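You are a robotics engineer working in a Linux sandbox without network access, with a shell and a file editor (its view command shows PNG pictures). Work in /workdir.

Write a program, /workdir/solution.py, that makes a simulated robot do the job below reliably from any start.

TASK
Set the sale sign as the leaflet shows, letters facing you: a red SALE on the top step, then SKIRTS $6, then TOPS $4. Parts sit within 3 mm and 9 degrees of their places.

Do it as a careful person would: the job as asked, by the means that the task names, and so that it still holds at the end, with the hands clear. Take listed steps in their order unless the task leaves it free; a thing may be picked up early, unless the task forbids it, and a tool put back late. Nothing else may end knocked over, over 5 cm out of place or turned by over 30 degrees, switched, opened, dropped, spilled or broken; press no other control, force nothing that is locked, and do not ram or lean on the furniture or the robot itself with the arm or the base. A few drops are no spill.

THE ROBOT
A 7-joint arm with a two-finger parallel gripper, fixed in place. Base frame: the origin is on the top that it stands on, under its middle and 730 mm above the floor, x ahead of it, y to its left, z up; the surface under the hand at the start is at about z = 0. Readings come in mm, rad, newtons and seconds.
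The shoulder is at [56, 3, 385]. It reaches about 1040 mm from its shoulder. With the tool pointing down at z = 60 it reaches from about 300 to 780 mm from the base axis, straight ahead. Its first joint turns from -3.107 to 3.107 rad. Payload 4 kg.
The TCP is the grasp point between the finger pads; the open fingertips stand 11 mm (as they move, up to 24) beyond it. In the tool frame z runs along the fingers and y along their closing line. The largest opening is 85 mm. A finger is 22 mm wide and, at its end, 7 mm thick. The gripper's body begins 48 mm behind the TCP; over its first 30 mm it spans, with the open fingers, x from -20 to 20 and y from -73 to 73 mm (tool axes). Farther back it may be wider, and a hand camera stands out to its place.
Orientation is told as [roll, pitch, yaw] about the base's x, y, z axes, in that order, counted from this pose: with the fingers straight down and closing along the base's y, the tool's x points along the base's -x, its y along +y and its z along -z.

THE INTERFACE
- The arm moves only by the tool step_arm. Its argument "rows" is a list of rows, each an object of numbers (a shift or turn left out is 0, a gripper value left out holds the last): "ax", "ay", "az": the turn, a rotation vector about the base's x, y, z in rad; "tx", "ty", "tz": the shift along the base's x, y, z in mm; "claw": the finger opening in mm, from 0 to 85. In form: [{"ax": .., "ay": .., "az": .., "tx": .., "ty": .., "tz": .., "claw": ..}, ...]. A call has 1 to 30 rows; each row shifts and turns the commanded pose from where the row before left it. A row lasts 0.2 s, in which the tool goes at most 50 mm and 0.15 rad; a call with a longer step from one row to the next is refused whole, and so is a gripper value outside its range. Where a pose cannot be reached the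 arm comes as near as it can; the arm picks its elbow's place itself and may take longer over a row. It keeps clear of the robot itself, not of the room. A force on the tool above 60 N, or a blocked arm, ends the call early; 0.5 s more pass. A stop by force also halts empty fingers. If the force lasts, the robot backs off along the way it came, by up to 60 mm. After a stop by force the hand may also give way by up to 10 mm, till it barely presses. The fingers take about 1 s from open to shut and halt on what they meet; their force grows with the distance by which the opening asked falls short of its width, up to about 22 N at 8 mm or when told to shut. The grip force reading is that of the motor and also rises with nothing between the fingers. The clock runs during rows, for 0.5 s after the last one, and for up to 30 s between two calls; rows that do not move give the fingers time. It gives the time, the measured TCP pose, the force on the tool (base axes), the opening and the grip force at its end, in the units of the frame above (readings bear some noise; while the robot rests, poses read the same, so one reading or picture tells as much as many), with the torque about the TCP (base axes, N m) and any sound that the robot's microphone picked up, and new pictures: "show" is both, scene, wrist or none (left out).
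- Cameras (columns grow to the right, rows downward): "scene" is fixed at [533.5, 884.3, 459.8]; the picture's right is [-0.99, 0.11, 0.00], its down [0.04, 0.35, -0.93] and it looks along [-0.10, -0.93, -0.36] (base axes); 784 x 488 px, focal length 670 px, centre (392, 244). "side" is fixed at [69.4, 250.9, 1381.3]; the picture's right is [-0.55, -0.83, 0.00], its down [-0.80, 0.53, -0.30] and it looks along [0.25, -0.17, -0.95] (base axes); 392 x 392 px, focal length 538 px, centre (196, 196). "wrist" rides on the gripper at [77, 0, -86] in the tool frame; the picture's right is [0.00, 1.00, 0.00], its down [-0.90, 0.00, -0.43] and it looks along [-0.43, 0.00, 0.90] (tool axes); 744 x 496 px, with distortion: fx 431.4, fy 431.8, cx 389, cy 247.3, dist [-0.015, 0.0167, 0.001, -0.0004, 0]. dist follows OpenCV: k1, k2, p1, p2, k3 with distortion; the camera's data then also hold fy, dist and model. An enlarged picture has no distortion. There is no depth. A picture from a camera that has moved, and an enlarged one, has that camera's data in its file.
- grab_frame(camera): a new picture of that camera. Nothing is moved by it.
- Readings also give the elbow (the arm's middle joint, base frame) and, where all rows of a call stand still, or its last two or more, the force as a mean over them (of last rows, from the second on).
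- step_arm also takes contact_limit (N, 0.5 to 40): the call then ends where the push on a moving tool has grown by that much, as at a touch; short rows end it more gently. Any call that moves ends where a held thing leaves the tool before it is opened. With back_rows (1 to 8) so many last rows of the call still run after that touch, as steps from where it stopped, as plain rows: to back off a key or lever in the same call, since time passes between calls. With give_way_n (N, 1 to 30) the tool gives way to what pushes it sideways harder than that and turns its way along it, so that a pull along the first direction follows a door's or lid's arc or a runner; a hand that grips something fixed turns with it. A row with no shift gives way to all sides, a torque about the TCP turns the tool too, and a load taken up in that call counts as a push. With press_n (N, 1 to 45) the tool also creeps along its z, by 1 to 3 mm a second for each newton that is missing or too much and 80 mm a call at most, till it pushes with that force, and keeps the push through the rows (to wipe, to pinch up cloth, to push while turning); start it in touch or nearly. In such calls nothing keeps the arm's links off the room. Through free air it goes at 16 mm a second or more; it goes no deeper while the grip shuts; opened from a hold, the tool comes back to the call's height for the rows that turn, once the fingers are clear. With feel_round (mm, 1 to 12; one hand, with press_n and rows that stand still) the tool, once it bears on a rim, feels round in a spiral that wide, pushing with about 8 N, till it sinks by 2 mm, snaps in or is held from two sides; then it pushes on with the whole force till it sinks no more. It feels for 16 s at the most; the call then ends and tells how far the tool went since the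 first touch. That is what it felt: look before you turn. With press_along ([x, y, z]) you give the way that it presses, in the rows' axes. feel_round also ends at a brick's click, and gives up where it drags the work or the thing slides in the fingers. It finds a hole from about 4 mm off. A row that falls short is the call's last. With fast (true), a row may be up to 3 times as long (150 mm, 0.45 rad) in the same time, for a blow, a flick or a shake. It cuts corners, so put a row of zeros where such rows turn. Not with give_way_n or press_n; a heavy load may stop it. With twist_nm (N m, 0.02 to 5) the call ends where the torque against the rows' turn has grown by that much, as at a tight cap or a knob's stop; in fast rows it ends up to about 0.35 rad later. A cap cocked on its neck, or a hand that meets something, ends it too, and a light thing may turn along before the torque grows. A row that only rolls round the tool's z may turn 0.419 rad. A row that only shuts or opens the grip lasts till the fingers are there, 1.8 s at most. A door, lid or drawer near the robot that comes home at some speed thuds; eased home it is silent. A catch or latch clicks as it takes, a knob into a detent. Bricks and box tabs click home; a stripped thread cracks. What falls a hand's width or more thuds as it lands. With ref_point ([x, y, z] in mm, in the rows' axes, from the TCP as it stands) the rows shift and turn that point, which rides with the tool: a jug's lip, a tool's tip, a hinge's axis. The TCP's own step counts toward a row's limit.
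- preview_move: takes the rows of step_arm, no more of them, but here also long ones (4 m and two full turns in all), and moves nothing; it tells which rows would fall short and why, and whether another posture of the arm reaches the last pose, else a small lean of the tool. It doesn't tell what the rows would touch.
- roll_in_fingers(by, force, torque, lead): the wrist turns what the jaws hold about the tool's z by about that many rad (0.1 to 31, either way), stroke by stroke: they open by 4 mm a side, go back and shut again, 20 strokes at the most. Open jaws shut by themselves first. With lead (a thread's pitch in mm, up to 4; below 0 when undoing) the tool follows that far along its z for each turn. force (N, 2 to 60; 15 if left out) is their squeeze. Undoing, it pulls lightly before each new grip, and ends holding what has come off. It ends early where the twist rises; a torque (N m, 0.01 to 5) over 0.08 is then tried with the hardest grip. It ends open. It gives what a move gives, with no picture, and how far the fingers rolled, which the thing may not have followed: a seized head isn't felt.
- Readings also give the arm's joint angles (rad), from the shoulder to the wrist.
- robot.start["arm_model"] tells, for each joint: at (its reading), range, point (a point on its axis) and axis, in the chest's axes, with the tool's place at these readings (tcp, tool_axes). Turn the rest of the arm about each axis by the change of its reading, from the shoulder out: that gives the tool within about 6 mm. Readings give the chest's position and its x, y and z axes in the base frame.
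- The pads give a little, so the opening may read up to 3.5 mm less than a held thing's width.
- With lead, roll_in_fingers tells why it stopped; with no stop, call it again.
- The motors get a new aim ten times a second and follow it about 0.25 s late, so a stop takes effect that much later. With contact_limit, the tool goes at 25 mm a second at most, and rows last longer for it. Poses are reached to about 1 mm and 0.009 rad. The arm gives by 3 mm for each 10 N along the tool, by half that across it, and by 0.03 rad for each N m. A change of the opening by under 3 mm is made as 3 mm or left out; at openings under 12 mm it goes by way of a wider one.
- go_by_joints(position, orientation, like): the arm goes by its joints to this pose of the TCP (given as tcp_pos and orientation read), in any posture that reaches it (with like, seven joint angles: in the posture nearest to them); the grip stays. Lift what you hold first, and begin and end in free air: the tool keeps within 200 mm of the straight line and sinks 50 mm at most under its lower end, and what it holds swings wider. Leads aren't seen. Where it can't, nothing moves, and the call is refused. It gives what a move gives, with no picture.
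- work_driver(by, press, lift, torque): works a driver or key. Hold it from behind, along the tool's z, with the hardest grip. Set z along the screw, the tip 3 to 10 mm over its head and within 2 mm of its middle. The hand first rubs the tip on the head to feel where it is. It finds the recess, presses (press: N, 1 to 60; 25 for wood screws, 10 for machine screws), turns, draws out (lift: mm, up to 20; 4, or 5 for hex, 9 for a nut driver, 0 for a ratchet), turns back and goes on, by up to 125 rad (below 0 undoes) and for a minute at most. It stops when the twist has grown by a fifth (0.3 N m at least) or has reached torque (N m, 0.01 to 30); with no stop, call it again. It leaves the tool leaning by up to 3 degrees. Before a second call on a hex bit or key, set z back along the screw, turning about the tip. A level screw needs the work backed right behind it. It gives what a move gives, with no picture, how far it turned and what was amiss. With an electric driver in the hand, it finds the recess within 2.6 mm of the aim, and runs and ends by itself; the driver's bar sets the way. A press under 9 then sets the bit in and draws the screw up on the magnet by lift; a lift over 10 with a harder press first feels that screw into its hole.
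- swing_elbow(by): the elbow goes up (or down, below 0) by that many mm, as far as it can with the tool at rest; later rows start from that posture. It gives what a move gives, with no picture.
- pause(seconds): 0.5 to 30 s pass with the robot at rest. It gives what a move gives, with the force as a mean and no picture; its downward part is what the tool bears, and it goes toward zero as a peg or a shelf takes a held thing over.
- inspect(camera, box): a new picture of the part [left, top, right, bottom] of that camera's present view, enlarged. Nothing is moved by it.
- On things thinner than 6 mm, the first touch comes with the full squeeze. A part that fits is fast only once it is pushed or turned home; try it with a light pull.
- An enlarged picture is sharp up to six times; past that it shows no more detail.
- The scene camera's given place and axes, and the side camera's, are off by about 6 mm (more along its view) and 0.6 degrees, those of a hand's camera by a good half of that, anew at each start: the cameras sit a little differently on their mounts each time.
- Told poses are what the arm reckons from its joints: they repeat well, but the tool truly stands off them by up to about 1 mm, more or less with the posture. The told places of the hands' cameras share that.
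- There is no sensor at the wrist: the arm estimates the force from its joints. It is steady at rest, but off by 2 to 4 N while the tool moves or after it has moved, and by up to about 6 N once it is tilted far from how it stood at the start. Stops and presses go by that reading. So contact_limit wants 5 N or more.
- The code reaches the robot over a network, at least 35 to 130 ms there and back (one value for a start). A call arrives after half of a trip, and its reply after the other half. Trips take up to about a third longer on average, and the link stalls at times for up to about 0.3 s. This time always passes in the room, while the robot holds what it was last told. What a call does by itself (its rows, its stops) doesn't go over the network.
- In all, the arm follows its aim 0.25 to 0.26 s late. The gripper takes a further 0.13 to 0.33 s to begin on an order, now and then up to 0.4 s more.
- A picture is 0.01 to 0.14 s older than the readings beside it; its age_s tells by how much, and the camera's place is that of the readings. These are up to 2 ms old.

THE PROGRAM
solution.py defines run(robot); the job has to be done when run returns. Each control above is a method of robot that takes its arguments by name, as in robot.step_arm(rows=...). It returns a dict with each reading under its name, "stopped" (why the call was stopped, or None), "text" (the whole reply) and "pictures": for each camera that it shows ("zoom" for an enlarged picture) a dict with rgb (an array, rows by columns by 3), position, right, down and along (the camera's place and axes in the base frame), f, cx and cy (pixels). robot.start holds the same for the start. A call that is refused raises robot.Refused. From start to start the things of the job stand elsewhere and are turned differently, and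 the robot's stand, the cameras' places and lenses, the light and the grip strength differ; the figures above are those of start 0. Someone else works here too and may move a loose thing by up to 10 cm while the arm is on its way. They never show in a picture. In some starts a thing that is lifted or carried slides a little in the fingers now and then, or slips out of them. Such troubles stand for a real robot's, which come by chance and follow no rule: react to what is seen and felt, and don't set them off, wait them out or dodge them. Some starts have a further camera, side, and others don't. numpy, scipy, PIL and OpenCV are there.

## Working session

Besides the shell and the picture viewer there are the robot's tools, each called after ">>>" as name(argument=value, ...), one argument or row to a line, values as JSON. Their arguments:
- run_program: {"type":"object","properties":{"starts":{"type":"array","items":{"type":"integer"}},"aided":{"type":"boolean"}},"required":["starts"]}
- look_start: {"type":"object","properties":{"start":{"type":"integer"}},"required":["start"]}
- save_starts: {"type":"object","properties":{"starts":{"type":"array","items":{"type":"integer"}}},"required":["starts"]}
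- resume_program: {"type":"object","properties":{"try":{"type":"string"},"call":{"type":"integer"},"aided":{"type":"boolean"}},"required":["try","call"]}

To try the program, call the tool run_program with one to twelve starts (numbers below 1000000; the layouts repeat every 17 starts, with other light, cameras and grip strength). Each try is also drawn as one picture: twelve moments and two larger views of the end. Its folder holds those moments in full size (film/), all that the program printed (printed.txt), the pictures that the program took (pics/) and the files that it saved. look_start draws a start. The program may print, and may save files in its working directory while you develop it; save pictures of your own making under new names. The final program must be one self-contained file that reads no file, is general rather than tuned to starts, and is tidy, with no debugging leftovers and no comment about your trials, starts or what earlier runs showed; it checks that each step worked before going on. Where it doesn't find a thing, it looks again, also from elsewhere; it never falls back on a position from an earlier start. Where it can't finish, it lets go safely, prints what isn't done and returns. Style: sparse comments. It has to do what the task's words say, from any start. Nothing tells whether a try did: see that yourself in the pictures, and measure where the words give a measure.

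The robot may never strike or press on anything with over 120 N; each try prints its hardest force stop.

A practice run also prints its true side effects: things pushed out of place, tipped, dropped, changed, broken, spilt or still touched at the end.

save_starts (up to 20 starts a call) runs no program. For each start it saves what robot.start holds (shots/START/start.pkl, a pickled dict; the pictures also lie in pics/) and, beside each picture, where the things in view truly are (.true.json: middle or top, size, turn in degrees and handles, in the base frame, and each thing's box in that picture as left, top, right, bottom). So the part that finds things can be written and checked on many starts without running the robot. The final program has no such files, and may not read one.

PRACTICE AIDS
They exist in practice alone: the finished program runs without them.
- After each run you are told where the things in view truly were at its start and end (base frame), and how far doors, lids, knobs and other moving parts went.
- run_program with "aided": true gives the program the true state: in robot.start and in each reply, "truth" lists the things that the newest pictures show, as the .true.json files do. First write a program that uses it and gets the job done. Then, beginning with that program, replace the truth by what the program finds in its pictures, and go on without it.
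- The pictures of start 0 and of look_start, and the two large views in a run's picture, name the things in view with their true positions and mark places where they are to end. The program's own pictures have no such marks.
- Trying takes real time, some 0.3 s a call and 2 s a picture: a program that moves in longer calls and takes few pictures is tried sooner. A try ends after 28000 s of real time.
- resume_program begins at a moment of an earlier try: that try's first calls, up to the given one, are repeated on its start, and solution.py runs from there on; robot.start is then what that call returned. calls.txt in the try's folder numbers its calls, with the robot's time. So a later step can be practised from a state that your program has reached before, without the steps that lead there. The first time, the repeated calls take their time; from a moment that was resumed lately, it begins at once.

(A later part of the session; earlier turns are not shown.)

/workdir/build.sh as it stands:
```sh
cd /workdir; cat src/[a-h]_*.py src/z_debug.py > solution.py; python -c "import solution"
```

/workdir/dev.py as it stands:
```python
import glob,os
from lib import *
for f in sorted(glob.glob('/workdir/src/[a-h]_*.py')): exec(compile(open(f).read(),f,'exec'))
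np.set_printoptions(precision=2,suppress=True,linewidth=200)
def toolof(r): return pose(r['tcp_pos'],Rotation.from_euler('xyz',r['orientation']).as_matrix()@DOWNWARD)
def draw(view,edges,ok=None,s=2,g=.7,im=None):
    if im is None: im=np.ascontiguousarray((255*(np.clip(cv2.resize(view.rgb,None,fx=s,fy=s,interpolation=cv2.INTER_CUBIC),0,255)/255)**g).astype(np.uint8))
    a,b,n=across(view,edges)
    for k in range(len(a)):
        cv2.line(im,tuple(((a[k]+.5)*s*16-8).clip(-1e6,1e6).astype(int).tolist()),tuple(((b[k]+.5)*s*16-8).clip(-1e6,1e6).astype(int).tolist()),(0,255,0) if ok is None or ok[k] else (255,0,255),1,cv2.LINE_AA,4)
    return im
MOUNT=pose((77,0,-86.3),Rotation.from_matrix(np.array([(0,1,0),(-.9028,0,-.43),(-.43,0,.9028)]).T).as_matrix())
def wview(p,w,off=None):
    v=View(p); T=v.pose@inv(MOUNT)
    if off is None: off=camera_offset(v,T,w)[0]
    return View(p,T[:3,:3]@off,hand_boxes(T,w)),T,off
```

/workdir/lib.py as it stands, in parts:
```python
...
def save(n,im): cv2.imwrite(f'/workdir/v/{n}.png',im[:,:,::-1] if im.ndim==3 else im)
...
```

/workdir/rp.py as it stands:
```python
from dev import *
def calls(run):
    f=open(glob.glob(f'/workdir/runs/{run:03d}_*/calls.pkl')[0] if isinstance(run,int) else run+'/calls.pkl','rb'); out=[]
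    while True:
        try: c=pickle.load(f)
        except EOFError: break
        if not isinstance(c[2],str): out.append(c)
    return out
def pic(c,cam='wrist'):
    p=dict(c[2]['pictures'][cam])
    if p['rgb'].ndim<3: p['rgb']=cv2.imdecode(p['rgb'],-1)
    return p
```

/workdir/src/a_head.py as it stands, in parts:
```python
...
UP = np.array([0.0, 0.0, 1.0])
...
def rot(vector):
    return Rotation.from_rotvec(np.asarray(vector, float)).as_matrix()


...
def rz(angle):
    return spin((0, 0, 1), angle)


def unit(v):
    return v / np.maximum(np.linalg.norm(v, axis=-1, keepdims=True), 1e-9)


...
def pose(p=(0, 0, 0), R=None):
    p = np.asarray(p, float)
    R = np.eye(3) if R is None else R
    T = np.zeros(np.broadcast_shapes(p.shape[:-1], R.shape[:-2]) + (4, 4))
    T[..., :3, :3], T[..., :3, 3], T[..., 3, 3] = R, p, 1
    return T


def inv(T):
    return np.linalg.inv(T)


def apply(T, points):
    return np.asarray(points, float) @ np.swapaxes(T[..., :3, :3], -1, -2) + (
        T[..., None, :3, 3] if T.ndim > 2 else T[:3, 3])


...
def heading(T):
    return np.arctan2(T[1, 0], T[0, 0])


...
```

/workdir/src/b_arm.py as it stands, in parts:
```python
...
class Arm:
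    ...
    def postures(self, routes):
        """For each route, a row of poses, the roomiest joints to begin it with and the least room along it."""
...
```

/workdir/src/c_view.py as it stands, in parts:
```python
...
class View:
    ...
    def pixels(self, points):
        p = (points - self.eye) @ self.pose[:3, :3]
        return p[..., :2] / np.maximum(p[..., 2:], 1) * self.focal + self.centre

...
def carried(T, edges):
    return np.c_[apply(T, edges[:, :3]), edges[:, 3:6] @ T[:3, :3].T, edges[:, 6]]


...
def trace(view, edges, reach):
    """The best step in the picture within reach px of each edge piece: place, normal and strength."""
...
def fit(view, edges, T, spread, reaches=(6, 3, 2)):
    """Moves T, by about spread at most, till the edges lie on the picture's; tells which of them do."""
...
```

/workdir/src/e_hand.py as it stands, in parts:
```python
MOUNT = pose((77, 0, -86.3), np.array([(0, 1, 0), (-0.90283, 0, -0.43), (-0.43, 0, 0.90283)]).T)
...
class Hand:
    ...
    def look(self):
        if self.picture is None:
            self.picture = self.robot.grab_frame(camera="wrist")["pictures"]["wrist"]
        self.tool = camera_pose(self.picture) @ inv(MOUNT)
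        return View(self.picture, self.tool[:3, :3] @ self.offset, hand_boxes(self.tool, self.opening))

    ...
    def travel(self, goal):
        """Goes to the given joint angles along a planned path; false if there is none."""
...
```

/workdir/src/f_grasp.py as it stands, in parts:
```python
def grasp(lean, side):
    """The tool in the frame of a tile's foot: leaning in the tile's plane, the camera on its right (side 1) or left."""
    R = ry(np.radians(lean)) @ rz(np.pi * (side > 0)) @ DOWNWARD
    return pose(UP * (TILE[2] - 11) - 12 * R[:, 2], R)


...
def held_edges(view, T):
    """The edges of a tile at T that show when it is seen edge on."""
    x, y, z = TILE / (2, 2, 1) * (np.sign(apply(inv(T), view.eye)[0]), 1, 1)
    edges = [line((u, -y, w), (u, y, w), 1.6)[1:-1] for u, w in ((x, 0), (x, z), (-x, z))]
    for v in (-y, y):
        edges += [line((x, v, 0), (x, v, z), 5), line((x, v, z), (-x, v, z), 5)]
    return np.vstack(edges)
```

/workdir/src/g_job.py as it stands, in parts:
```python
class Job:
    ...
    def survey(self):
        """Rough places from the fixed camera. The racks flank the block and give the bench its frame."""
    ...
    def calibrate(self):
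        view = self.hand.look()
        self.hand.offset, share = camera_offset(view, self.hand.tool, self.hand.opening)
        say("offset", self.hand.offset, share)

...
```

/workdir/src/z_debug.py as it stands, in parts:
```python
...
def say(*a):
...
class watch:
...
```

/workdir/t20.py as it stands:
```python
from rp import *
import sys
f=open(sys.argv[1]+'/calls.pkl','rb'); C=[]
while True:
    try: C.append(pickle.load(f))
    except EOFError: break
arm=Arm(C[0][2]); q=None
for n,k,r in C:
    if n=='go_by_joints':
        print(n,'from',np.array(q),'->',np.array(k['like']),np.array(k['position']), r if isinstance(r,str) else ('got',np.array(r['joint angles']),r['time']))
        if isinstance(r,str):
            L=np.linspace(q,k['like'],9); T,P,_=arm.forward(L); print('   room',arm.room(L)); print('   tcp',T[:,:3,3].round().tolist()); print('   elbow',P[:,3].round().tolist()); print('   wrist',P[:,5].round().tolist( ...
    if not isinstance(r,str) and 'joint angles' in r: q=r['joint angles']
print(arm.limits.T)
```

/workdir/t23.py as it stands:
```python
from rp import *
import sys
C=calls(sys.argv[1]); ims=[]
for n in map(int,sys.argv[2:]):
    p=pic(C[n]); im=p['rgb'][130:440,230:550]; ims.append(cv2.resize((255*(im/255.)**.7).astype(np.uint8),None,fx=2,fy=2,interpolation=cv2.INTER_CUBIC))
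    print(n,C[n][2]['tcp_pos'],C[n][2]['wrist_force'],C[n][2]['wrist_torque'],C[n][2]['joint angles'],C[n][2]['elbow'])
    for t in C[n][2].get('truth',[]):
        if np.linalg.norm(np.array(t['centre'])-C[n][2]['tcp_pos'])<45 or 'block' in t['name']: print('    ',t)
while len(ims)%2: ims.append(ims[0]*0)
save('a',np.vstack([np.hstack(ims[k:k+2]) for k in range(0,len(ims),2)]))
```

View /workdir/v/a.png

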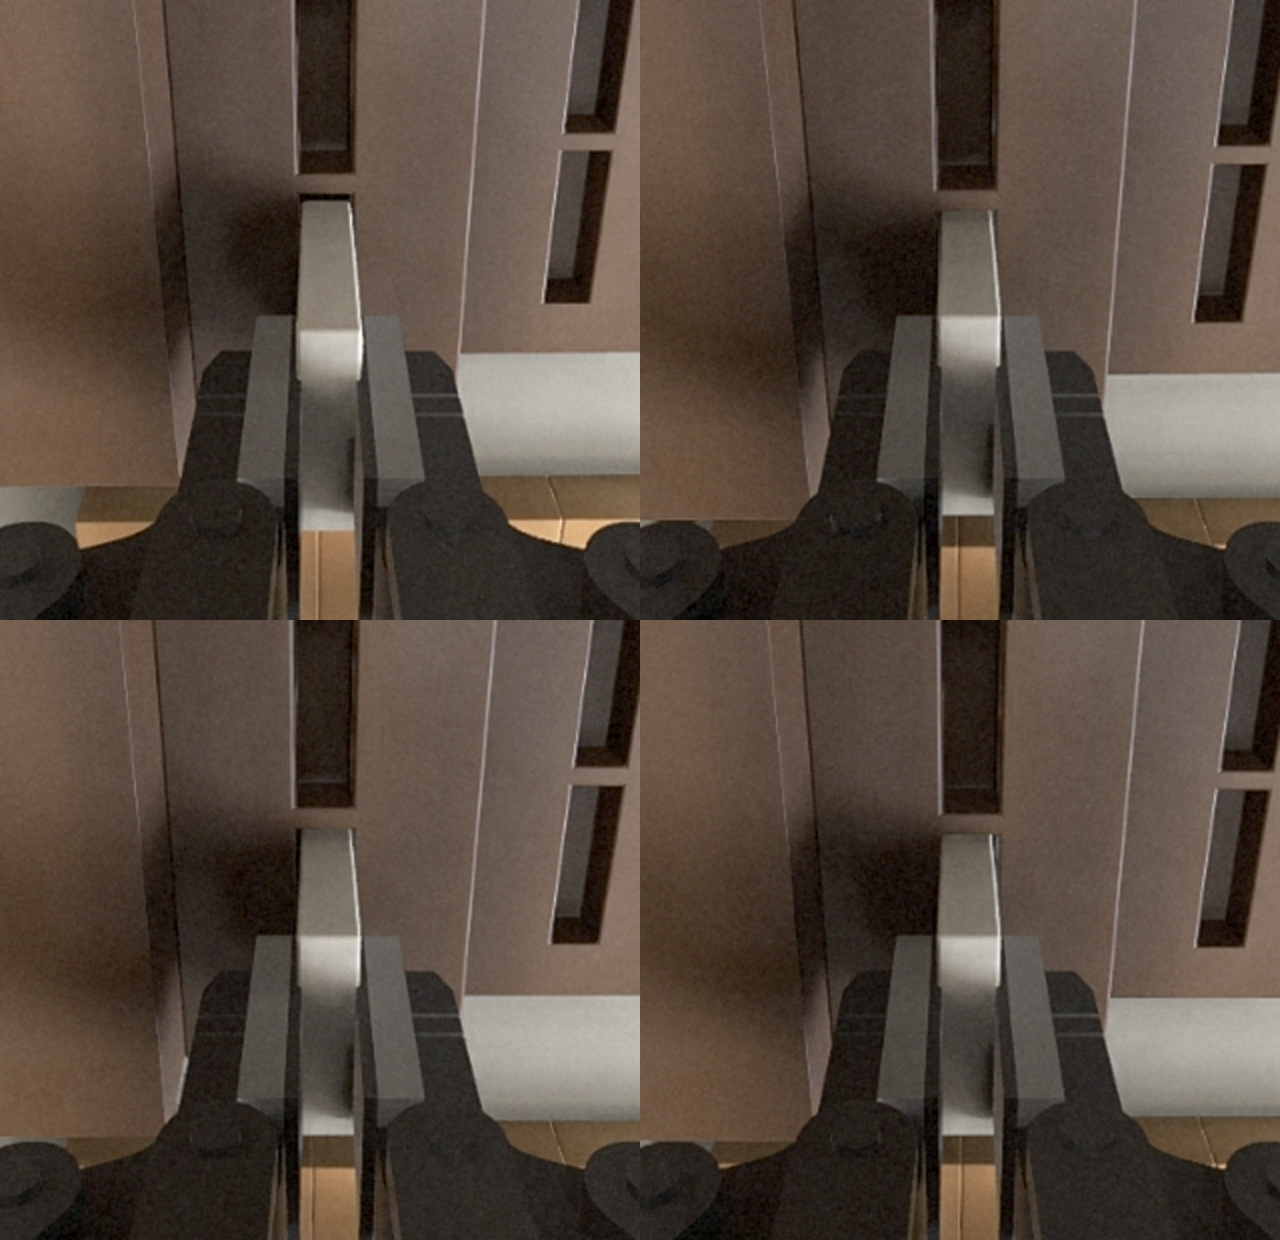

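```bash
cd /workdir && cat > t24.py <<'E'
from rp import *
import sys
C=calls(sys.argv[1]); a,b=map(int,sys.argv[2:4])
for n in range(a,b):
    r=C[n][2]
    if 'tcp_pos' not in r: continue
    T=toolof(r); s=''
    for t in r.get('truth',[]):
        d=apply(inv(T),t['centre'])
        if np.linalg.norm(d)<40: s+=' %s tilt %s %s'%(d,t['tilt'],t['foot_top_z'])
    print(n,C[n][0][:5],r['time'],r['tcp_pos'],r['grip_width'],'pic' if r.get('pictures') else '',s)
E
python t24.py runs/011_start25 60 88;  grep -E "TAKE|insert|SETB" runs/011_start21/log.txt | cut -c1-100 | sed -n 1,70p | grep -B1 -A3 False | head -50
```

```text
60 step_ 99.8 [183.0, -371.6, 49.8] 24.1 pic  [ 0.21 -0.28 22.8 ] tilt 0 [5.0, 49.0]
61 step_ 101.2 [182.8, -371.6, 49.7] 8.1   [ 0.07 -0.42 22.7 ] tilt 0 [5.0, 49.0]
62 step_ 102.7 [184.0, -371.4, 63.9] 8.1   [-0.37  0.28 22.9 ] tilt 0 [19.0, 63.0]
63 step_ 104.2 [183.2, -371.3, 165.6] 8.1 pic  [-0.16  0.35 22.6 ] tilt 0 [121.0, 165.0]
64 go_by 106.8 [350.8, -226.5, 165.2] 8.1   [-0.49  0.23 22.2 ] tilt 0 [120.0, 165.0]
67 step_ 108.0 [350.7, -226.5, 105.8] 8.1 pic  [ 0.17  0.84 22.8 ] tilt 0 [61.0, 105.0]
68 step_ 110.1 [350.6, -226.9, 90.9] 8.1 pic  [-0.18  1.07 22.9 ] tilt 0 [46.0, 90.0]
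69 step_ 111.3 [350.6, -226.8, 90.9] 24.1   [-0.84  0.31 23.9 ] tilt 0 [45.0, 89.0]
70 step_ 112.5 [351.2, -226.5, 164.9] 24.1 pic 
71 go_by 116.5 [481.3, 79.5, 164.7] 24.1  
74 step_ 118.1 [480.1, 79.5, 85.9] 24.1 pic 
75 step_ 120.2 [480.3, 79.5, 49.4] 24.1 pic  [ 1.27  0.58 22.4 ] tilt 0 [5.0, 49.0]
76 step_ 121.7 [480.4, 79.8, 49.6] 8.1   [ 1.55  0.43 22.6 ] tilt 0 [5.0, 49.0]
77 step_ 122.9 [480.1, 79.6, 64.1] 8.1   [ 1.93  1.05 22.1 ] tilt 0 [20.0, 64.0]
78 step_ 124.3 [481.6, 79.7, 165.4] 8.1 pic  [ 1.63  0.64 22.4 ] tilt 0 [121.0, 165.0]
79 go_by 126.2 [463.4, -52.0, 164.9] 8.1   [ 1.03  0.95 26.9 ] tilt 1 [115.0, 160.0]
82 step_ 127.8 [464.2, -52.1, 86.0] 8.1 pic  [ 1.55  1.57 27.  ] tilt 1 [36.0, 81.0]
83 step_ 129.8 [464.4, -52.0, 77.4] 8.1 pic  [ 0.97  0.95 30.4 ] tilt 2 [25.0, 70.0]
84 step_ 130.6 [465.0, -51.4, 86.3] 8.1   [ 1.75  0.92 30.31] tilt 2 [34.0, 79.0]
85 step_ 132.5 [464.6, -51.2, 77.2] 8.1 pic  [ 1.5   0.52 30.21] tilt 1 [25.0, 70.0]
86 step_ 133.3 [464.9, -51.4, 85.7] 8.1   [ 1.73  0.81 29.71] tilt 2 [33.0, 78.0]
87 step_ 135.2 [465.2, -51.6, 77.7] 8.1 pic  [ 1.48  0.49 29.69] tilt 2 [25.0, 70.0]
26 58s TAKE ('red', 'A') right rack 5 for 1 (0, 1) -18.00
39 76s   insert False [0.1  0.57 9.07] [-0.1, 0.1, 0.2]
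41 79s   insert True [-0.01 -1.03  0.7 ] [0.5, 1.1, -1.1]
43 81s TAKE ('red', 'L') right rack 6 for 2 (0, 1) -18.00
56 100s   insert True [ 0.15 -0.01  0.69] [-0.6, -1.5, 0.4]
--
88 140s TAKE ('white', 'K') left rack 4 for 5 (0, 1) -18.00
101 158s   insert False [0.12 0.18 9.85] [-0.1, 0.2, -2.4]
103 161s   insert True [ 0.34 -0.47  0.76] [-1.0, -0.5, -1.1]
105 163s TAKE ('white', 'I') left rack 8 for 6 (0, 1) -18.00
119 183s   insert True [-0.2   0.28  0.87] [-1.3, 0.6, 0.1]
--
166 250s TAKE ('yellow', '$') left rack 1 for 10 (0, 1) -18.00
180 273s   insert False [0.1  0.62 8.79] [-1.5, 0.2, -1.3]
182 275s   insert False [-0.02 -1.13 10.08] [-1.6, 0.7, -0.3]
184 278s   insert False [0.31 0.49 9.67] [-0.5, -0.4, -1.1]
186 280s   insert False [-0.97  0.35  9.76] [-1.5, 0.2, -1.6]
188 283s   insert True [ 0.73 -0.16  1.03] [-1.8, -0.1, -0.7]
190 285s TAKE ('yellow', '6') left rack 7 for 11 (0, 1) -18.00
203 306s   insert True [ 0.04 -0.35  0.67] [-0.9, 2.5, -0.7]
--
252 377s TAKE ('white', 'S') right rack 7 for 15 (0, 1) -18.00
265 397s   insert False [-0.09 -0.23  9.27] [-1.0, 1.0, 0.5]
267 399s   insert False [-0.11 -0.05  9.95] [-2.2, 0.7, 0.3]
269 402s   insert False [ 0.18 -0.12  9.17] [-0.6, 0.8, -1.4]
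271 404s   insert False [ 0.02 -0.41  9.12] [0.0, 0.2, -0.2]
273 407s   insert False [ 0.11  1.1  10.94] [-0.2, 0.3, -0.3]
275 409s   insert False [-0.67  0.23  9.59] [-0.2, 0.2, 1.9]
277 412s   insert False [ 1.41 -0.19 10.18] [0.1, 0.3, 0.9]
279 414s   insert False [-0.33 -0.27  9.69] [-1.3, -0.2, 0.5]
281 417s   insert False [-1.06 -0.09  9.63] [-0.5, -0.1, -0.4]
283 419s   insert False [ 0.7  -0.32 11.03] [-2.0, -0.2, -1.1]
283 419s SETBACK the tile does not go in
289 425s   insert False [-0.1   0.14  8.86] [-0.6, 0.2, -0.3]
291 427s   insert False [ 0.06 -0.27  9.23] [-0.1, -0.2, -2.1]
293 430s   insert True [ 0.19 -0.2   1.08] [-0.9, 0.3, -1.0]
295 433s TAKE ('yellow', '$') right rack 4 for 16 (0, 1) -18.00
308 449s   insert True [0.42 0.11 1.21] [0.3, 0.0, 0.7]
310 451s TAKE ('yellow', '4') right rack 2 for 17 (0, 1) -18.00
323 467s   insert False [0.07 0.05 9.5 ] [-0.5, 0.7, -2.0]
325 470s   insert False [ 0.11 -0.08  9.79] [-0.9, 2.1, -0.7]
327 472s   insert False [-0.15 -0.45 10.81] [-0.9, -0.9, 0.5]
329 474s   insert False [-0.07  0.01  9.41] [-0.5, 1.3, -2.9]
331 477s   insert False [ 0.78  0.78 10.16] [-1.5, 1.0, -1.6]
333 480s   insert True [-0.74 -0.61  1.06] [-1.1, 0.1, -0.9]
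```

```bash
cd /workdir && sed -n '/^26[0-9] /p;/^27[0-1] /p' runs/011_start21/log.txt | grep -v STOP | cut -c1-130; python t24.py runs/011_start21 256 268; python t23.py runs/011_start21 264 265 267 293 >/dev/null
```

```text
260 389s   gauge [-0.49 -0.05 -0.01 | 0.0 0.4 0.0] [1 1 1 1 1 1 0 0 0] 0.82 7.90
262 394s   gauge [0.06 -0.07 0.02 | -0.0 0.4 0.0] [0 0 0 1 1 1 1 1 1] 0.79 7.90
262 394s   track block [-0.66 0.09 0.39 | -0.4 -0.1 0.1] 0.90 False [(11, 11), (0, 0)]
263 394s PLACE ('white', 'S') block 15
264 395s   gauge [-0.04 -0.10 -0.01 | -0.0 0.5 0.0] [0 0 0 1 1 1 1 1 1] 0.82 7.90
264 395s   track block [0.29 0.19 0.50 | -0.2 0.1 -0.2] 0.70 True [(5, 5), (0, 0)]
264 395s   tile [-0.51 -0.14 15.86 | -0.1 0.5 0.1]
265 397s   insert False [-0.09 -0.23  9.27] [-1.0, 1.0, 0.5]
265 397s   gauge [0.14 -0.09 0.06 | -0.0 0.3 0.0] [0 0 0 1 1 1 1 1 1] 0.82 7.90
265 397s   track block [0.02 0.19 0.30 | -0.1 0.0 0.0] 0.69 True [(5, 5), (0, 0)]
265 397s   tile [-0.48 0.24 9.61 | -0.1 0.3 0.1]
267 399s   insert False [-0.11 -0.05  9.95] [-2.2, 0.7, 0.3]
267 399s   gauge [0.14 -0.09 0.06 | -0.0 0.4 0.0] [0 0 0 1 1 1 1 1 1] 0.82 7.90
267 399s   track block [0.07 -0.08 0.37 | -0.1 -0.0 0.0] 0.62 True [(5, 5), (0, 0)]
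267 399s   tile [-0.79 0.55 9.83 | -0.1 0.3 0.1]
269 402s   insert False [ 0.18 -0.12  9.17] [-0.6, 0.8, -1.4]
269 402s   gauge [0.14 -0.10 0.05 | -0.0 0.3 0.0] [0 0 0 1 1 1 1 1 1] 0.82 7.90
269 402s   track block [-0.13 0.14 0.29 | -0.1 0.0 -0.0] 0.70 True [(5, 5), (0, 0)]
269 402s   tile [-0.33 0.23 9.42 | -0.1 0.3 0.1]
271 404s   insert False [ 0.02 -0.41  9.12] [0.0, 0.2, -0.2]
271 404s   gauge [0.17 -0.09 0.07 | -0.0 0.3 0.0] [0 0 0 1 1 1 1 1 1] 0.82 7.90
271 404s   track block [-0.32 -0.29 0.18 | -0.1 0.0 -0.1] 0.70 True [(5, 5), (0, 0)]
271 404s   tile [0.43 0.19 9.31 | -0.0 0.3 0.2]
256 step_ 383.5 [154.0, -319.9, 86.1] 24.1 pic 
257 step_ 385.5 [153.8, -320.5, 50.2] 24.1 pic 
258 step_ 386.9 [153.8, -320.5, 50.3] 7.9  
259 step_ 387.8 [153.6, -320.1, 64.0] 7.9  
260 step_ 389.2 [153.2, -319.9, 165.2] 7.9 pic 
261 go_by 393.6 [401.7, -21.9, 164.5] 7.9  
264 step_ 395.0 [402.4, -20.9, 66.6] 7.9 pic 
265 step_ 396.8 [402.7, -21.2, 60.1] 7.9 pic 
266 step_ 397.6 [402.9, -20.9, 66.1] 7.9  
267 step_ 399.2 [403.1, -21.3, 60.4] 7.9 pic 
```

View /workdir/v/a.png

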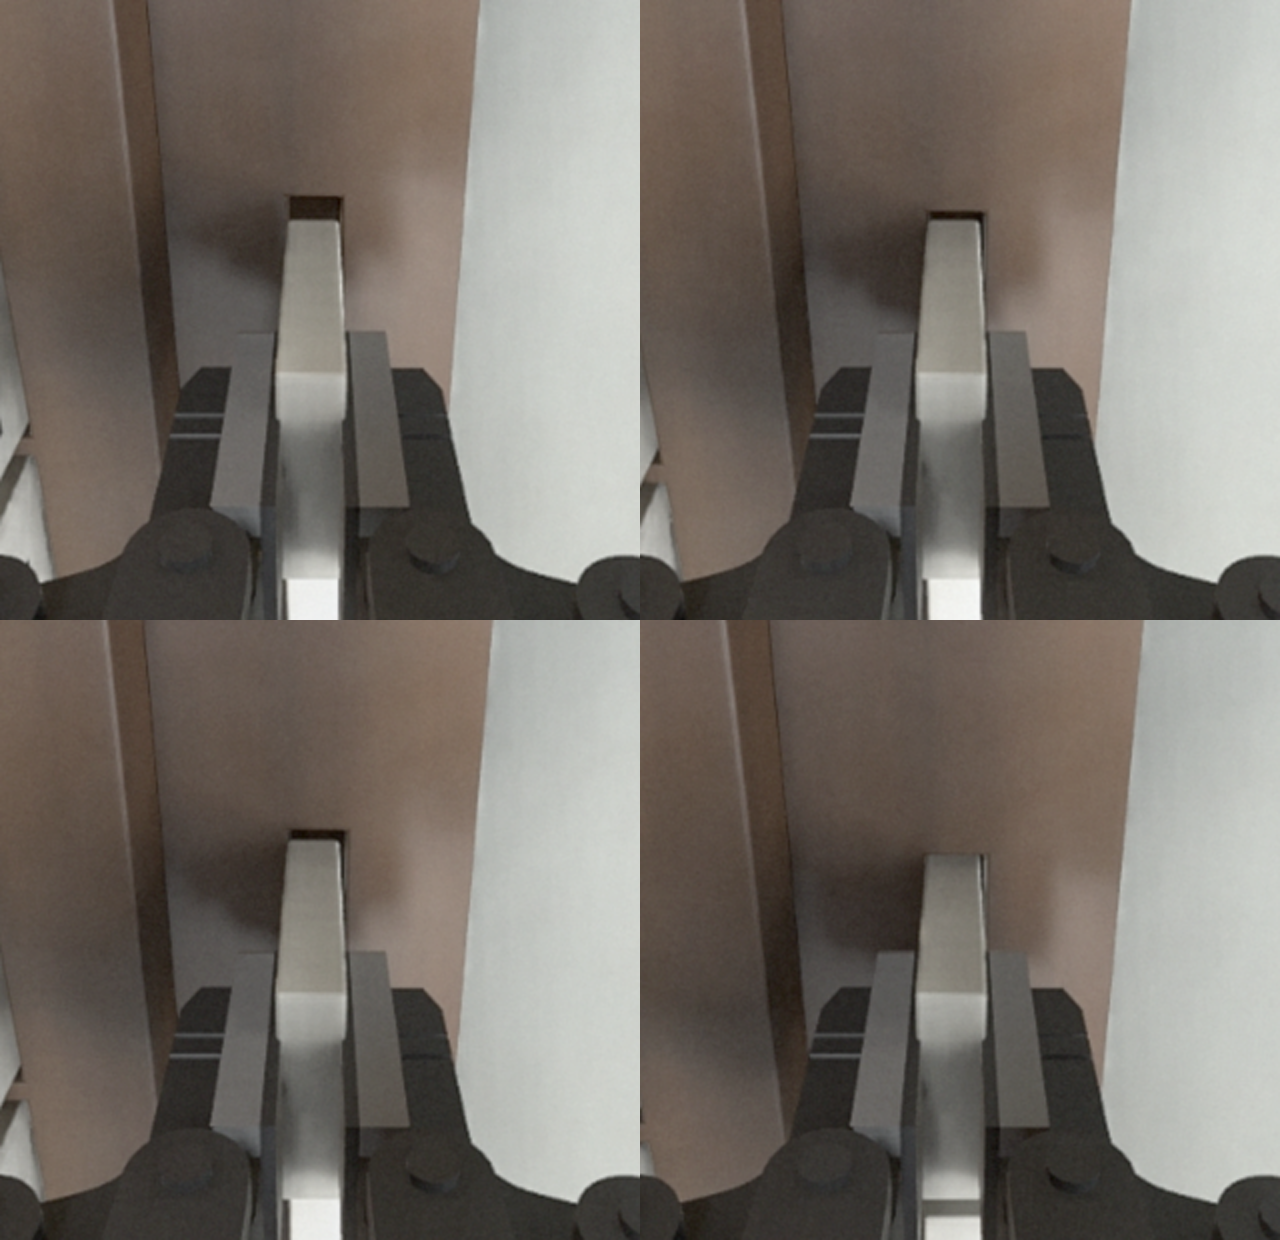

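```bash
cd /workdir && cat > t25.py <<'E'
from rp import *
import re
for run in sorted(glob.glob('runs/011_*')):
    C=calls(run); L=open(run+'/log.txt').read().split('\n')
    off=np.array([float(x) for x in re.findall(r'\[(.*?)\]',L[0])[0].split()])
    res=[];g=None
    for l in L:
        if 'TAKE' in l: g=eval(re.findall(r'\(-?\d+, -?1\)',l)[0])
        if 'PLACE' in l and g[0]==0:
            n=int(l.split()[0])+1
            v,T,_=wview(pic(C[n]),8,off)
            H=T@inv(grasp(*g)); e=held_edges(v,H)
            F,good=fit(v,e,H,(1.5,.5,.4,.002,.001,.002),(6,4))
            ee=carried(F,e); found,normal,s=trace(v,ee,4)
            r=((found-v.pixels(ee[:,:3]))*normal).sum(1)*np.sign(normal[:,1])
            F2,good=fit(v,e,H,(4,.5,4,.002,.001,.002),(6,4,3,2))
            res.append(np.r_[r[:3].mean(),r[3:6].mean(),r[6:9].mean(),s[:3].mean(),s[3:6].mean(),s[6:9].mean(),(inv(H)@F2)[:3,3]])
    res=np.array(res); print(run[-7:],off,len(res),np.median(res,0),'sd',res.std(0)[[0,1,2,6,8]])
E
python t25.py
```

```text
start17 [-0.18  0.53 -3.63] 10 [ 2.36 -0.26  0.13  0.87  0.2   0.22  0.41  0.24  0.5 ] sd [0.65 0.26 0.15 0.67 0.51]
start18 [1.81 2.46 0.45] 13 [ 0.39  0.15 -1.23  1.02  0.14  0.18 -1.26  0.01 -1.17] sd [0.27 0.18 0.62 0.4  0.49]
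start21 [-3.78  0.96  5.41] 17 [ 2.55 -0.32  0.03  0.64  0.13  0.12  0.8  -0.09  0.3 ] sd [0.5  0.27 0.33 0.53 0.63]
start22 [-1.37 -0.08  4.96] 16 [ 0.6   0.13 -0.97  0.59  0.22  0.11 -1.4   0.19 -1.17] sd [0.72 0.28 0.77 0.49 0.69]
start23 [ 3.13  1.51 -3.83] 15 [ 1.63 -0.03 -0.1   0.83  0.13  0.21 -0.12 -0.31 -0.56] sd [0.45 0.47 0.25 0.52 0.7 ]
start24 [-3.03  2.02 -0.72] 16 [ 1.25 -0.09 -0.28  0.59  0.14  0.13 -0.86 -0.44 -0.49] sd [0.44 0.22 0.41 0.57 0.72]
start25 [-3.33 -1.23  0.88] 15 [-0.04 -0.03 -0.13  0.05  0.07  0.03  0.39 -0.13 -0.1 ] sd [1.07 0.37 1.12 0.89 1.09]
start26 [-1.71  1.18 -1.04] 16 [ 1.61  0.05 -0.28  0.66  0.16  0.14  0.02 -0.01 -0.61] sd [1.08 0.93 0.38 0.47 0.71]
start27 [-0.49 -0.7  -5.16] 11 [ 2.04 -0.16  0.05  0.49  0.14  0.15  0.99  0.09  0.19] sd [0.94 0.72 0.44 0.74 0.61]
start28 [-1.09 -0.5  -0.17] 15 [ 1.42  0.06 -0.22  0.62  0.15  0.12 -0.62 -0.1   0.03] sd [0.51 0.21 0.39 0.94 1.11]
start29 [ 1.57  2.14 -0.16] 16 [ 2.51 -0.46  0.11  0.85  0.17  0.16 -0.67  0.03 -0.49] sd [1.   0.52 0.27 0.82 0.79]
start30 [1.28 0.93 3.17] 15 [ 1.99 -0.17  0.04  0.9   0.18  0.12 -0.27  0.17  0.01] sd [0.49 0.23 0.39 0.51 0.64]
```

```bash
cd /workdir && cat > t26.py <<'E'
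import re,glob,numpy as np
np.set_printoptions(precision=2,suppress=True,linewidth=200)
for run in sorted(glob.glob('runs/011_*')):
    if '25' in run[-2:]: continue
    L=open(run+'/log.txt').read().split('\n'); fail=False; out=[]
    for l in L:
        if 'TAKE' in l: g=eval(re.findall(r'\(-?\d+, -?1\)',l)[0])
        if 'PLACE' in l: k=l.split()[-1]
        if 'insert' in l: fail='False' in l
        if '  tile' in l and fail:
            v=re.findall(r'-?\d+\.\d+',l); out.append('k%s g%d,%d (%s %s %s|%s %s)'%(k,*g,*v[:3],v[4],v[5])); fail=False
    print(run[-7:],*out)
E
python t26.py
```

```text
start17 k2 g4,1 (0.50 -0.58 10.35|-0.3 -0.1) k2 g4,1 (0.62 0.17 10.97|-0.3 -0.1) k2 g4,1 (-2.21 -0.56 11.92|0.7 0.0)
start18 k1 g0,1 (-0.61 -0.64 9.10|0.2 -0.2) k1 g0,1 (2.50 -0.15 10.51|-0.5 0.3) k8 g0,1 (-0.27 -0.78 10.26|0.5 -0.2) k11 g0,1 (-0.25 -1.26 9.34|0.1 0.4) k11 g0,1 (1.64 -0.04 10.56|0.0 -0.4) k13 g-16,-1 (0.72 -0.49 9.28|0.6 0.2)
start21 k1 g0,1 (-0.08 0.50 9.13|-0.1 -0.2) k5 g0,1 (-0.33 0.35 9.86|-0.0 -0.0) k10 g0,1 (-0.18 0.51 9.41|-0.4 0.2) k10 g0,1 (-1.03 -0.79 9.91|-0.0 0.1) k10 g0,1 (-0.41 0.69 9.73|0.2 0.1) k10 g0,1 (-0.83 0.76 9.75|0.1 0.1) k15 g0,1 (-0.48 0.24 9.61|0.3 0.1) k15 g0,1 (-0.79 0.55 9.83|0.3 0.1) k15 g0,1 (-0.33 0.23 9.42|0.3 0.1) k15 g0,1 (0.43 0.19 9.31|0.3 0.2) k15 g0,1 (-1.94 1.28 10.79|0.8 0.1) k15 g0,1 (1.35 0.22 9.70|0.3 0.4) k15 g0,1 (-1.05 0.30 10.07|0.4 0.2) k15 g0,1 (-0.74 0.36 9.74|0.3 0.1) k15 g0,1 (1.32 0.17 9.68|0.3 0.4) k15 g0,1 (-0.33 0.17 16.30|0.5 0.1) k15 g0,1 (-0.51 0.19 9.38|0.5 0.2) k15 g0,1 (-0.57 0.18 9.41|0.5 0.2) k17 g0,1 (-0.20 0.44 9.82|0.2 -0.3) k17 g0,1 (-0.01 0.39 9.87|0.2 0.3) k17 g0,1 (-0.90 -0.03 10.26|0.1 -0.2) k17 g0,1 (0.21 0.34 10.02|0.1 -0.2) k17 g0,1 (-0.66 0.94 10.28|0.2 -0.3)
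start22 k2 g0,1 (1.19 0.02 15.87|-0.6 -0.2) k3 g0,1 (0.18 -0.44 9.18|-0.3 -0.1)
start23 k3 g0,1 (-0.13 0.07 9.17|0.1 -0.2)
start24 k7 g0,1 (0.05 0.45 9.42|-0.0 0.1) k7 g0,1 (0.60 -0.87 10.21|0.1 0.1) k13 g16,1 (-0.36 0.59 9.41|-0.2 0.1) k13 g16,1 (-0.38 -0.30 9.09|-0.0 -0.2) k13 g16,1 (0.59 -0.35 10.01|-0.2 -0.2) k13 g16,1 (1.06 0.10 10.42|-0.5 0.4)
start26 k7 g0,1 (-0.56 -0.07 16.55|1.0 -0.2)
start27 k9 g0,1 (-0.85 0.30 16.23|0.6 -0.1) k10 g0,1 (-0.88 0.25 10.45|0.2 -0.0) k13 g-32,-1 (-0.40 0.81 9.76|-0.3 -0.2) k15 g0,1 (-0.78 0.24 14.69|0.5 0.2) k16 g-16,-1 (-0.61 -1.17 16.13|0.1 -0.1) k1 g24,1 (0.47 0.84 15.50|0.3 -0.2)
start28 k13 g24,1 (0.24 0.03 10.61|0.4 -0.0) k13 g24,1 (-0.37 0.22 11.27|0.4 -0.1) k13 g24,1 (-0.72 -0.04 11.49|0.4 -0.1) k13 g24,1 (0.54 0.46 10.76|0.7 0.4) k13 g24,1 (-0.29 0.57 11.06|-0.1 -0.3)
start29 k13 g12,1 (-0.74 0.79 15.35|-0.1 0.1)
start30 k8 g0,1 (-0.03 0.23 9.19|0.3 0.1) k8 g0,1 (0.75 0.24 10.33|0.2 -0.6) k16 g32,1 (0.68 0.14 9.81|0.0 -0.1) k16 g32,1 (0.29 -0.63 9.64|-0.0 -0.1) k16 g32,1 (-0.62 -0.70 9.76|0.1 -0.7) k17 g24,1 (-0.43 -0.25 9.56|0.5 -0.6) k17 g24,1 (1.19 -0.72 10.40|0.4 -0.7)
```

```bash
cd /workdir && cat > solution.py <<'E'
def run(robot):
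    print(robot.start["tcp_pos"], robot.start["time"], list(robot.start))
    r = robot.step_arm(rows=[{"tz": 0}] * 3, press_n=6, feel_round=3, press_along=[0, 0, -1], show="wrist")
    print(r["text"])
E
grep -n "" runs/011_start21/calls.txt | sed -n 262,270p | cut -c1-160
```

```text
262:262 393.6 s grab_frame
263:263 393.7 s preview_move
264:264 395.0 s step_arm
265:265 396.8 s step_arm
266:266 397.6 s step_arm
267:267 399.2 s step_arm
268:268 400.0 s step_arm
269:269 401.7 s step_arm
270:270 402.5 s step_arm
```

>>> resume_program(
  try="runs/011_start21",
  call=265,
)

```text
start 21: the program ran to its end; ended at 415 s after 1 calls; force stops 0; side effects: sign tile is still touched; picture: runs/012_start21/film.png
truly, at the start (base frame, mm): sign block middle [415.0, -82.0, 28.0], turned -131.0 degrees; letter tile middle [172.0, -219.0, 27.0], turned -135.0 degrees; letter tile middle [213.0, -260.0, 27.0], turned -135.0 degrees; letter tile middle [183.0, -291.0, 27.0], turned -135.0 degrees; letter tile middle [254.0, -301.0, 27.0], turned -135.0 degrees; letter tile middle [680.0, 123.0, 27.0], turned -141.0 degrees; letter tile middle [677.0, 195.0, 27.0], turned -141.0 degrees; letter tile middle [714.0, 150.0, 27.0], turned -141.0 degrees; letter tile middle [574.0, 186.0, 27.0], turned -141.0 degrees; letter tile middle [111.0, -280.0, 27.0], turned -135.0 degrees; letter tile middle [540.0, 158.0, 27.0], turned -141.0 degrees; price tile middle [244.0, -230.0, 27.0], turned -135.0 degrees; price tile middle [577.0, 113.0, 27.0], turned -141.0 degrees; letter tile middle [647.0, 96.0, 27.0], turned -141.0 degrees; letter tile middle [203.0, -189.0, 27.0], turned -135.0 degrees; letter tile middle [224.0, -332.0, 27.0], turned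 -135.0 degrees
truly, at the end (base frame, mm): sign block middle [416.0, -82.0, 28.0], turned -131.0 degrees; letter tile middle [489.0, -73.0, 67.0], turned -131.0 degrees; letter tile middle [465.0, -101.0, 67.0], turned -131.0 degrees; letter tile middle [441.0, -129.0, 67.0], turned -131.0 degrees; letter tile middle [417.0, -156.0, 67.0], turned -131.0 degrees; letter tile middle [390.0, -111.0, 47.0], turned -131.0 degrees; letter tile middle [487.0, -1.0, 47.0], turned -131.0 degrees; letter tile middle [463.0, -29.0, 47.0], turned -131.0 degrees; letter tile middle [439.0, -56.0, 47.0], turned -131.0 degrees; letter tile middle [474.0, 60.0, 27.0], turned -131.0 degrees; letter tile middle [512.0, 27.0, 47.0], turned -131.0 degrees; price tile middle [244.0, -230.0, 27.0], turned -135.0 degrees; price tile middle [320.0, -192.0, 47.0], turned -131.0 degrees; letter tile middle [415.0, -84.0, 47.0], turned -131.0 degrees; letter tile middle [450.0, 32.0, 27.0], turned -131.0 degrees; letter tile middle [425.0, 5.0, 27.0], turned -131.0 degrees
[402.8, -21.0, 60.2] 396.8 ['stopped', 'text', 'time', 'tcp_pos', 'orientation', 'wrist_force', 'wrist_torque', 'grip_width', 'gripper_force', 'joint angles', 'elbow', "joints allow a turn about the tool's z of", 'chest position', 'chest axes', 'stopped in row 6', 'pictures', 'arm_model']
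time: 414.9
tcp_pos: [401.0, -21.6, 50.2]
orientation: [-0.005, -0.001, 0.85]
wrist_force: [3.9, 0.4, 5.6]
mean force: [-0.9, 0.48, 4.64]
wrist_torque: [0.2, -0.27, 0.07]
grip_width: 7.9
gripper_force: 21.7
joint angles: [0.74, 1.339, 1.297, 2.248, -1.56, 1.211, -0.819]
elbow: [370.0, 270.1, 475.0]
joints allow a turn about the tool's z of: [2.094, -3.84]
the tool went since the first touch: [-1.9, -0.5, -0.1]
chest position: [0.2, -0.1, 384.9]
chest axes: [[1.0, 0.0, 0.0001], [0.0, 1.0, 0.0], [-0.0001, 0.0, 1.0]]
```

```bash
cd /workdir && sh build.sh; cat > t27.py <<'E'
from rp import *
import sys
for run in sorted(glob.glob('runs/%s_*'%sys.argv[1])):
    C=calls(run); last=None; out=[]; seen=0
    for n,c in enumerate(C):
        r=c[2]
        if 'tcp_pos' not in r: continue
        if r['grip_width']>12: last=None; continue
        T=toolof(r)
        for t in r.get('truth',[]):
            d=apply(inv(T),t['centre'])
            if np.linalg.norm(d-(0,0,25))<20 and 'tile' in t['name']:
                if last is None: seen+=1
                if last is not None and (np.linalg.norm(d-last)>2.2 or t['tilt']>3): out.append('%d %s %s tilt %d'%(n,c[0][:4],(d-last).round(1),t['tilt']))
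                last=d
    print(run[-7:],seen,out[:8])
E
python t27.py 011; grep -B3 -A3 "upper arm" runs/011_start26/log.txt | cut -c1-150 | head -30; python t20.py runs/011_start26 | sed -n 7,16p
```

```text
start17 15 ['219 go_b [-0.1 -0.1  0.4] tilt 16']
start18 15 ['20 go_b [-0.5  0.1  0.4] tilt 16', '231 go_b [-0.3 -0.1 -0.2] tilt 5', '232 go_b [0.1 0.2 0.1] tilt 4', '251 go_b [-0.  -0.6 -0.2] tilt 13', '269 go_b [-0.   0.3  0.2] tilt 8', '270 go_b [-0.1  1.   0.2] tilt 8']
start21 15 []
start22 15 ['36 go_b [0.  0.6 4.3] tilt 0']
start23 15 []
start24 15 []
start25 5 ['49 go_b [-0.5  1.2  2. ] tilt 1', '79 go_b [-0.6  0.3  4.5] tilt 1', '83 step [-0.6 -0.6  3.4] tilt 2']
start26 15 ['62 go_b [0.4 0.6 2.1] tilt 0', '124 go_b [-0.2 -0.5  3.9] tilt 1']
start27 15 ['32 go_b [-0.5 -0.2 -0. ] tilt 40', '157 go_b [-0.1 -0.2  3.8] tilt 1', '219 go_b [-0.7 -0.4  0.2] tilt 16', '238 go_b [-0.1  0.1 -0.2] tilt 32', '291 step [ 0.  -0.3  2.6] tilt 1']
start28 15 []
start29 15 ['206 go_b [0.1 0.5 2.7] tilt 0']
start30 16 ['227 go_b [0.8 0.7 0.7] tilt 24']
9 34s   read 10 ('white', 'T') 0.94 0.67 0.92
9 34s   read 11 ('white', 'L') 0.16 0.25 1.00
10 37s elbow 598.00
13 46s STOP go_by_joints the arm was blocked (upper arm on something outside); the commanded pose is now the measured one [-1.9, -0.2, 0.2]
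15 48s STOP go_by_joints the arm was blocked (upper arm on something outside); the commanded pose is now the measured one [-1.6, -0.3, -0.8]
17 51s STOP go_by_joints the arm was blocked (upper arm on something outside); the commanded pose is now the measured one [-1.2, 0.6, 0.7]
19 53s locate right rack [-15.61 -1.55 1.09 | 0.1 0.3 0.7] 0.96
19 53s   read 0 ('white', 'O') 0.95 1.00 0.92
19 53s   read 1 ('red', 'S') 0.94 1.00 0.83
go_by_joints from [ 1.02  0.5  -0.27  1.82  0.17  0.84  1.37] -> [1.5  0.91 0.   1.14 0.42 1.21 1.41] [219.87 579.   217.  ] ('got', array([ 1.48,  0.91, -0.04,  1.13,  0.46,  1.22,  1.39]), 33.5)
go_by_joints from [ 1.48  0.91 -0.04  1.13  0.46  1.22  1.39] -> [ 1.28  1.05  0.78  1.45 -0.37  1.38  0.72] [361.88 272.87 151.6 ] ('got', array([ 1.25,  1.03,  0.72,  1.45, -0.33,  1.36,  0.68]), 37.3)
go_by_joints from [ 1.25  1.03  0.72  1.45 -0.33  1.36  0.68] -> [ 1.08  1.19  1.6   1.76 -1.2   1.53  0.05] [502.42 145.99 205.5 ] ('got', array([ 1.08,  1.16,  1.56,  1.76, -1.17,  1.49,  0.04]), 40.4)
go_by_joints from [ 1.08  1.16  1.56  1.76 -1.17  1.49  0.04] -> [ 0.13  1.18  1.74  2.03 -1.    1.72 -0.62] [ 319.19 -191.07  222.77] ('got', array([ 0.13,  1.15,  1.71,  2.04, -0.99,  1.68, -0.64]), 43.5)
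go_by_joints from [ 0.13  1.15  1.71  2.04 -0.99  1.68 -0.64] -> [-0.82  1.2   1.92  2.3  -0.83  1.95 -1.29] [ 123.17 -224.96  245.15] ('got', array([-0.48,  1.06,  1.75,  2.22, -0.89,  1.72, -1.21]), 46.0)
go_by_joints from [-0.48  1.06  1.75  2.22 -0.89  1.72 -1.21] -> [-0.65  1.12  1.97  2.18 -0.98  1.61 -1.25] [  49.88 -311.17  258.4 ] ('got', array([-0.63,  1.08,  1.94,  2.18, -0.97,  1.56, -1.28]), 47.4)
go_by_joints from [-0.63  1.08  1.94  2.18 -0.97  1.56 -1.28] -> [-0.82  1.2   1.92  2.3  -0.83  1.95 -1.29] [ 123.17 -224.96  245.15] ('got', array([-0.67,  1.08,  1.88,  2.23, -0.93,  1.64, -1.34]), 48.5)
go_by_joints from [-0.67  1.08  1.88  2.23 -0.93  1.64 -1.34] -> [-0.67  1.13  1.98  2.21 -0.98  1.6  -1.31] [  40.51 -301.83  254.25] ('got', array([-0.66,  1.09,  1.94,  2.21, -0.97,  1.55, -1.34]), 49.5)
go_by_joints from [-0.66  1.09  1.94  2.21 -0.97  1.55 -1.34] -> [-0.82  1.2   1.92  2.3  -0.83  1.95 -1.29] [ 123.17 -224.96  245.15] ('got', array([-0.69,  1.13,  1.91,  2.25, -0.93,  1.68, -1.36]), 51.4)
go_by_joints from [-0.69  1.13  1.91  2.25 -0.93  1.68 -1.36] -> [-0.77  1.21  1.75  1.89 -0.9   1.9  -1.59] [  97.02 -312.48  250.69] ('got', array([-0.77,  1.16,  1.7 ,  1.89, -0.88,  1.85, -1.63]), 53.1)
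```

```bash
cd /workdir && sh build.sh && cat >> solution.py <<'E'

def run(robot):
    job = Job(watch(robot)); job.survey(); job.calibrate(); hand = job.hand; B = hand.arm.bench
    say("bench", B, B[:3,3], heading(B))
    rng = np.random.default_rng(0)
    for eye, target in (((60,-60,400),(500,150,620)), ((250,-40,350),(420,200,640)), ((0,-150,420),(-300,150,620)), ((-100,-250,500),(200,100,620))):
        eye, target = apply(B, eye), apply(B, target)
        z = unit(target - eye); cands = []
        for roll in np.radians(np.arange(0, 360, 15)):
            x = unit(np.cross(z, UP)); R = np.array([x, np.cross(z, x), z]).T @ rz(roll)
            for _ in range(10): cands.append(pose(eye + rng.normal(0, 40, 3), R @ rot(rng.normal(0, .12, 3))) @ inv(MOUNT))
        q, room = hand.arm.postures(np.array(cands)[:, None])
        say("room", room.max())
        if room.max() > 15:
            k = np.argmax(np.minimum(room, 40) - 3 * np.abs(q - hand.q).max(1))
            for p in np.linspace(hand.q, q[k], 2)[1:]:
                say("ok", hand.travel(p))
            hand.look(); say("pic")
E
```

```text
(no output)
```

>>> run_program(
  starts=[26],
  aided=true,
)

```text
start 26: the program ran to its end; ended at 60 s after 24 calls; force stops 0; side effects: none; picture: runs/013_start26/film.png
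truly, at the start (base frame, mm): sign block middle [395.0, 158.0, 28.0], turned -94.0 degrees; letter tile middle [255.0, -133.0, 27.0], turned -89.0 degrees; letter tile middle [313.0, -132.0, 27.0], turned -89.0 degrees; letter tile middle [314.0, -175.0, 27.0], turned -89.0 degrees; letter tile middle [371.0, -131.0, 27.0], turned -89.0 degrees; letter tile middle [388.0, 476.0, 27.0], turned -90.0 degrees; letter tile middle [330.0, 518.0, 27.0], turned -90.0 degrees; letter tile middle [388.0, 519.0, 27.0], turned -90.0 degrees; letter tile middle [272.0, 432.0, 27.0], turned -90.0 degrees; letter tile middle [256.0, -219.0, 27.0], turned -89.0 degrees; letter tile middle [272.0, 389.0, 27.0], turned -90.0 degrees; price tile middle [312.0, -89.0, 27.0], turned -89.0 degrees; price tile middle [330.0, 389.0, 27.0], turned -90.0 degrees; letter tile middle [388.0, 433.0, 27.0], turned -90.0 degrees; letter tile middle [254.0, -90.0, 27.0], turned -89.0 degrees; letter tile middle [372.0, -174.0, 27.0], turned -89.0 degrees
truly, at the end (base frame, mm): sign block middle [395.0, 158.0, 28.0], turned -94.0 degrees; letter tile middle [255.0, -133.0, 27.0], turned -89.0 degrees; letter tile middle [313.0, -132.0, 27.0], turned -89.0 degrees; letter tile middle [314.0, -175.0, 27.0], turned -89.0 degrees; letter tile middle [371.0, -131.0, 27.0], turned -89.0 degrees; letter tile middle [388.0, 476.0, 27.0], turned -90.0 degrees; letter tile middle [330.0, 518.0, 27.0], turned -90.0 degrees; letter tile middle [388.0, 519.0, 27.0], turned -90.0 degrees; letter tile middle [272.0, 432.0, 27.0], turned -90.0 degrees; letter tile middle [256.0, -219.0, 27.0], turned -89.0 degrees; letter tile middle [272.0, 389.0, 27.0], turned -90.0 degrees; price tile middle [312.0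, -89.0, 27.0], turned -89.0 degrees; price tile middle [330.0, 389.0, 27.0], turned -90.0 degrees; letter tile middle [388.0, 433.0, 27.0], turned -90.0 degrees; letter tile middle [254.0, -90.0, 27.0], turned -89.0 degrees; letter tile middle [372.0, -174.0, 27.0], turned -89.0 degrees
```

```bash
cd /workdir && sh build.sh; cat runs/013_start26/log.txt; cat > t28.py <<'E'
from rp import *
C=calls('runs/013_start26'); ims=[(n,pic(c)) for n,c in enumerate(C) if c[0]=='grab_frame']
print([n for n,_ in ims]); ims=[(255*(p['rgb']/255.)**.6).astype(np.uint8) for _,p in ims]
while len(ims)%2: ims.append(ims[0]*0)
save('a',np.vstack([np.hstack(ims[k:k+2]) for k in range(0,len(ims),2)]))
E
python t28.py
```

```text
0 0s offset [-1.71  1.18 -1.04] 0.86
0 0s bench [326.34 136.37 0.00 | -0.0 -0.0 -92.0] [326.34 136.37   0.  ] -1.61
0 0s room 89.97
1 7s elbow 667.10
2 10s elbow 804.90
3 12s elbow 806.10
4 17s elbow 806.10
5 22s elbow 806.00
6 24s elbow 786.00
6 24s REFUSED go_by_joints it found no way there; nothing moved
7 25s elbow 752.90
7 25s REFUSED go_by_joints it found no way there; nothing moved
8 27s elbow 743.90
8 27s REFUSED go_by_joints it found no way there; nothing moved
8 27s ok False
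9 27s pic
9 27s room 95.54
10 32s elbow 764.00
11 36s elbow 639.90
12 40s elbow 590.90
12 40s REFUSED go_by_joints it found no way there; nothing moved
14 47s elbow 619.10
15 51s REFUSED go_by_joints it found no way there; nothing moved
16 56s elbow 619.10
17 60s REFUSED go_by_joints it found no way there; nothing moved
17 60s ok False
18 60s pic
18 60s room 9.88
18 60s room 46.70
18 60s ok False
18 60s pic
[9, 18]
```

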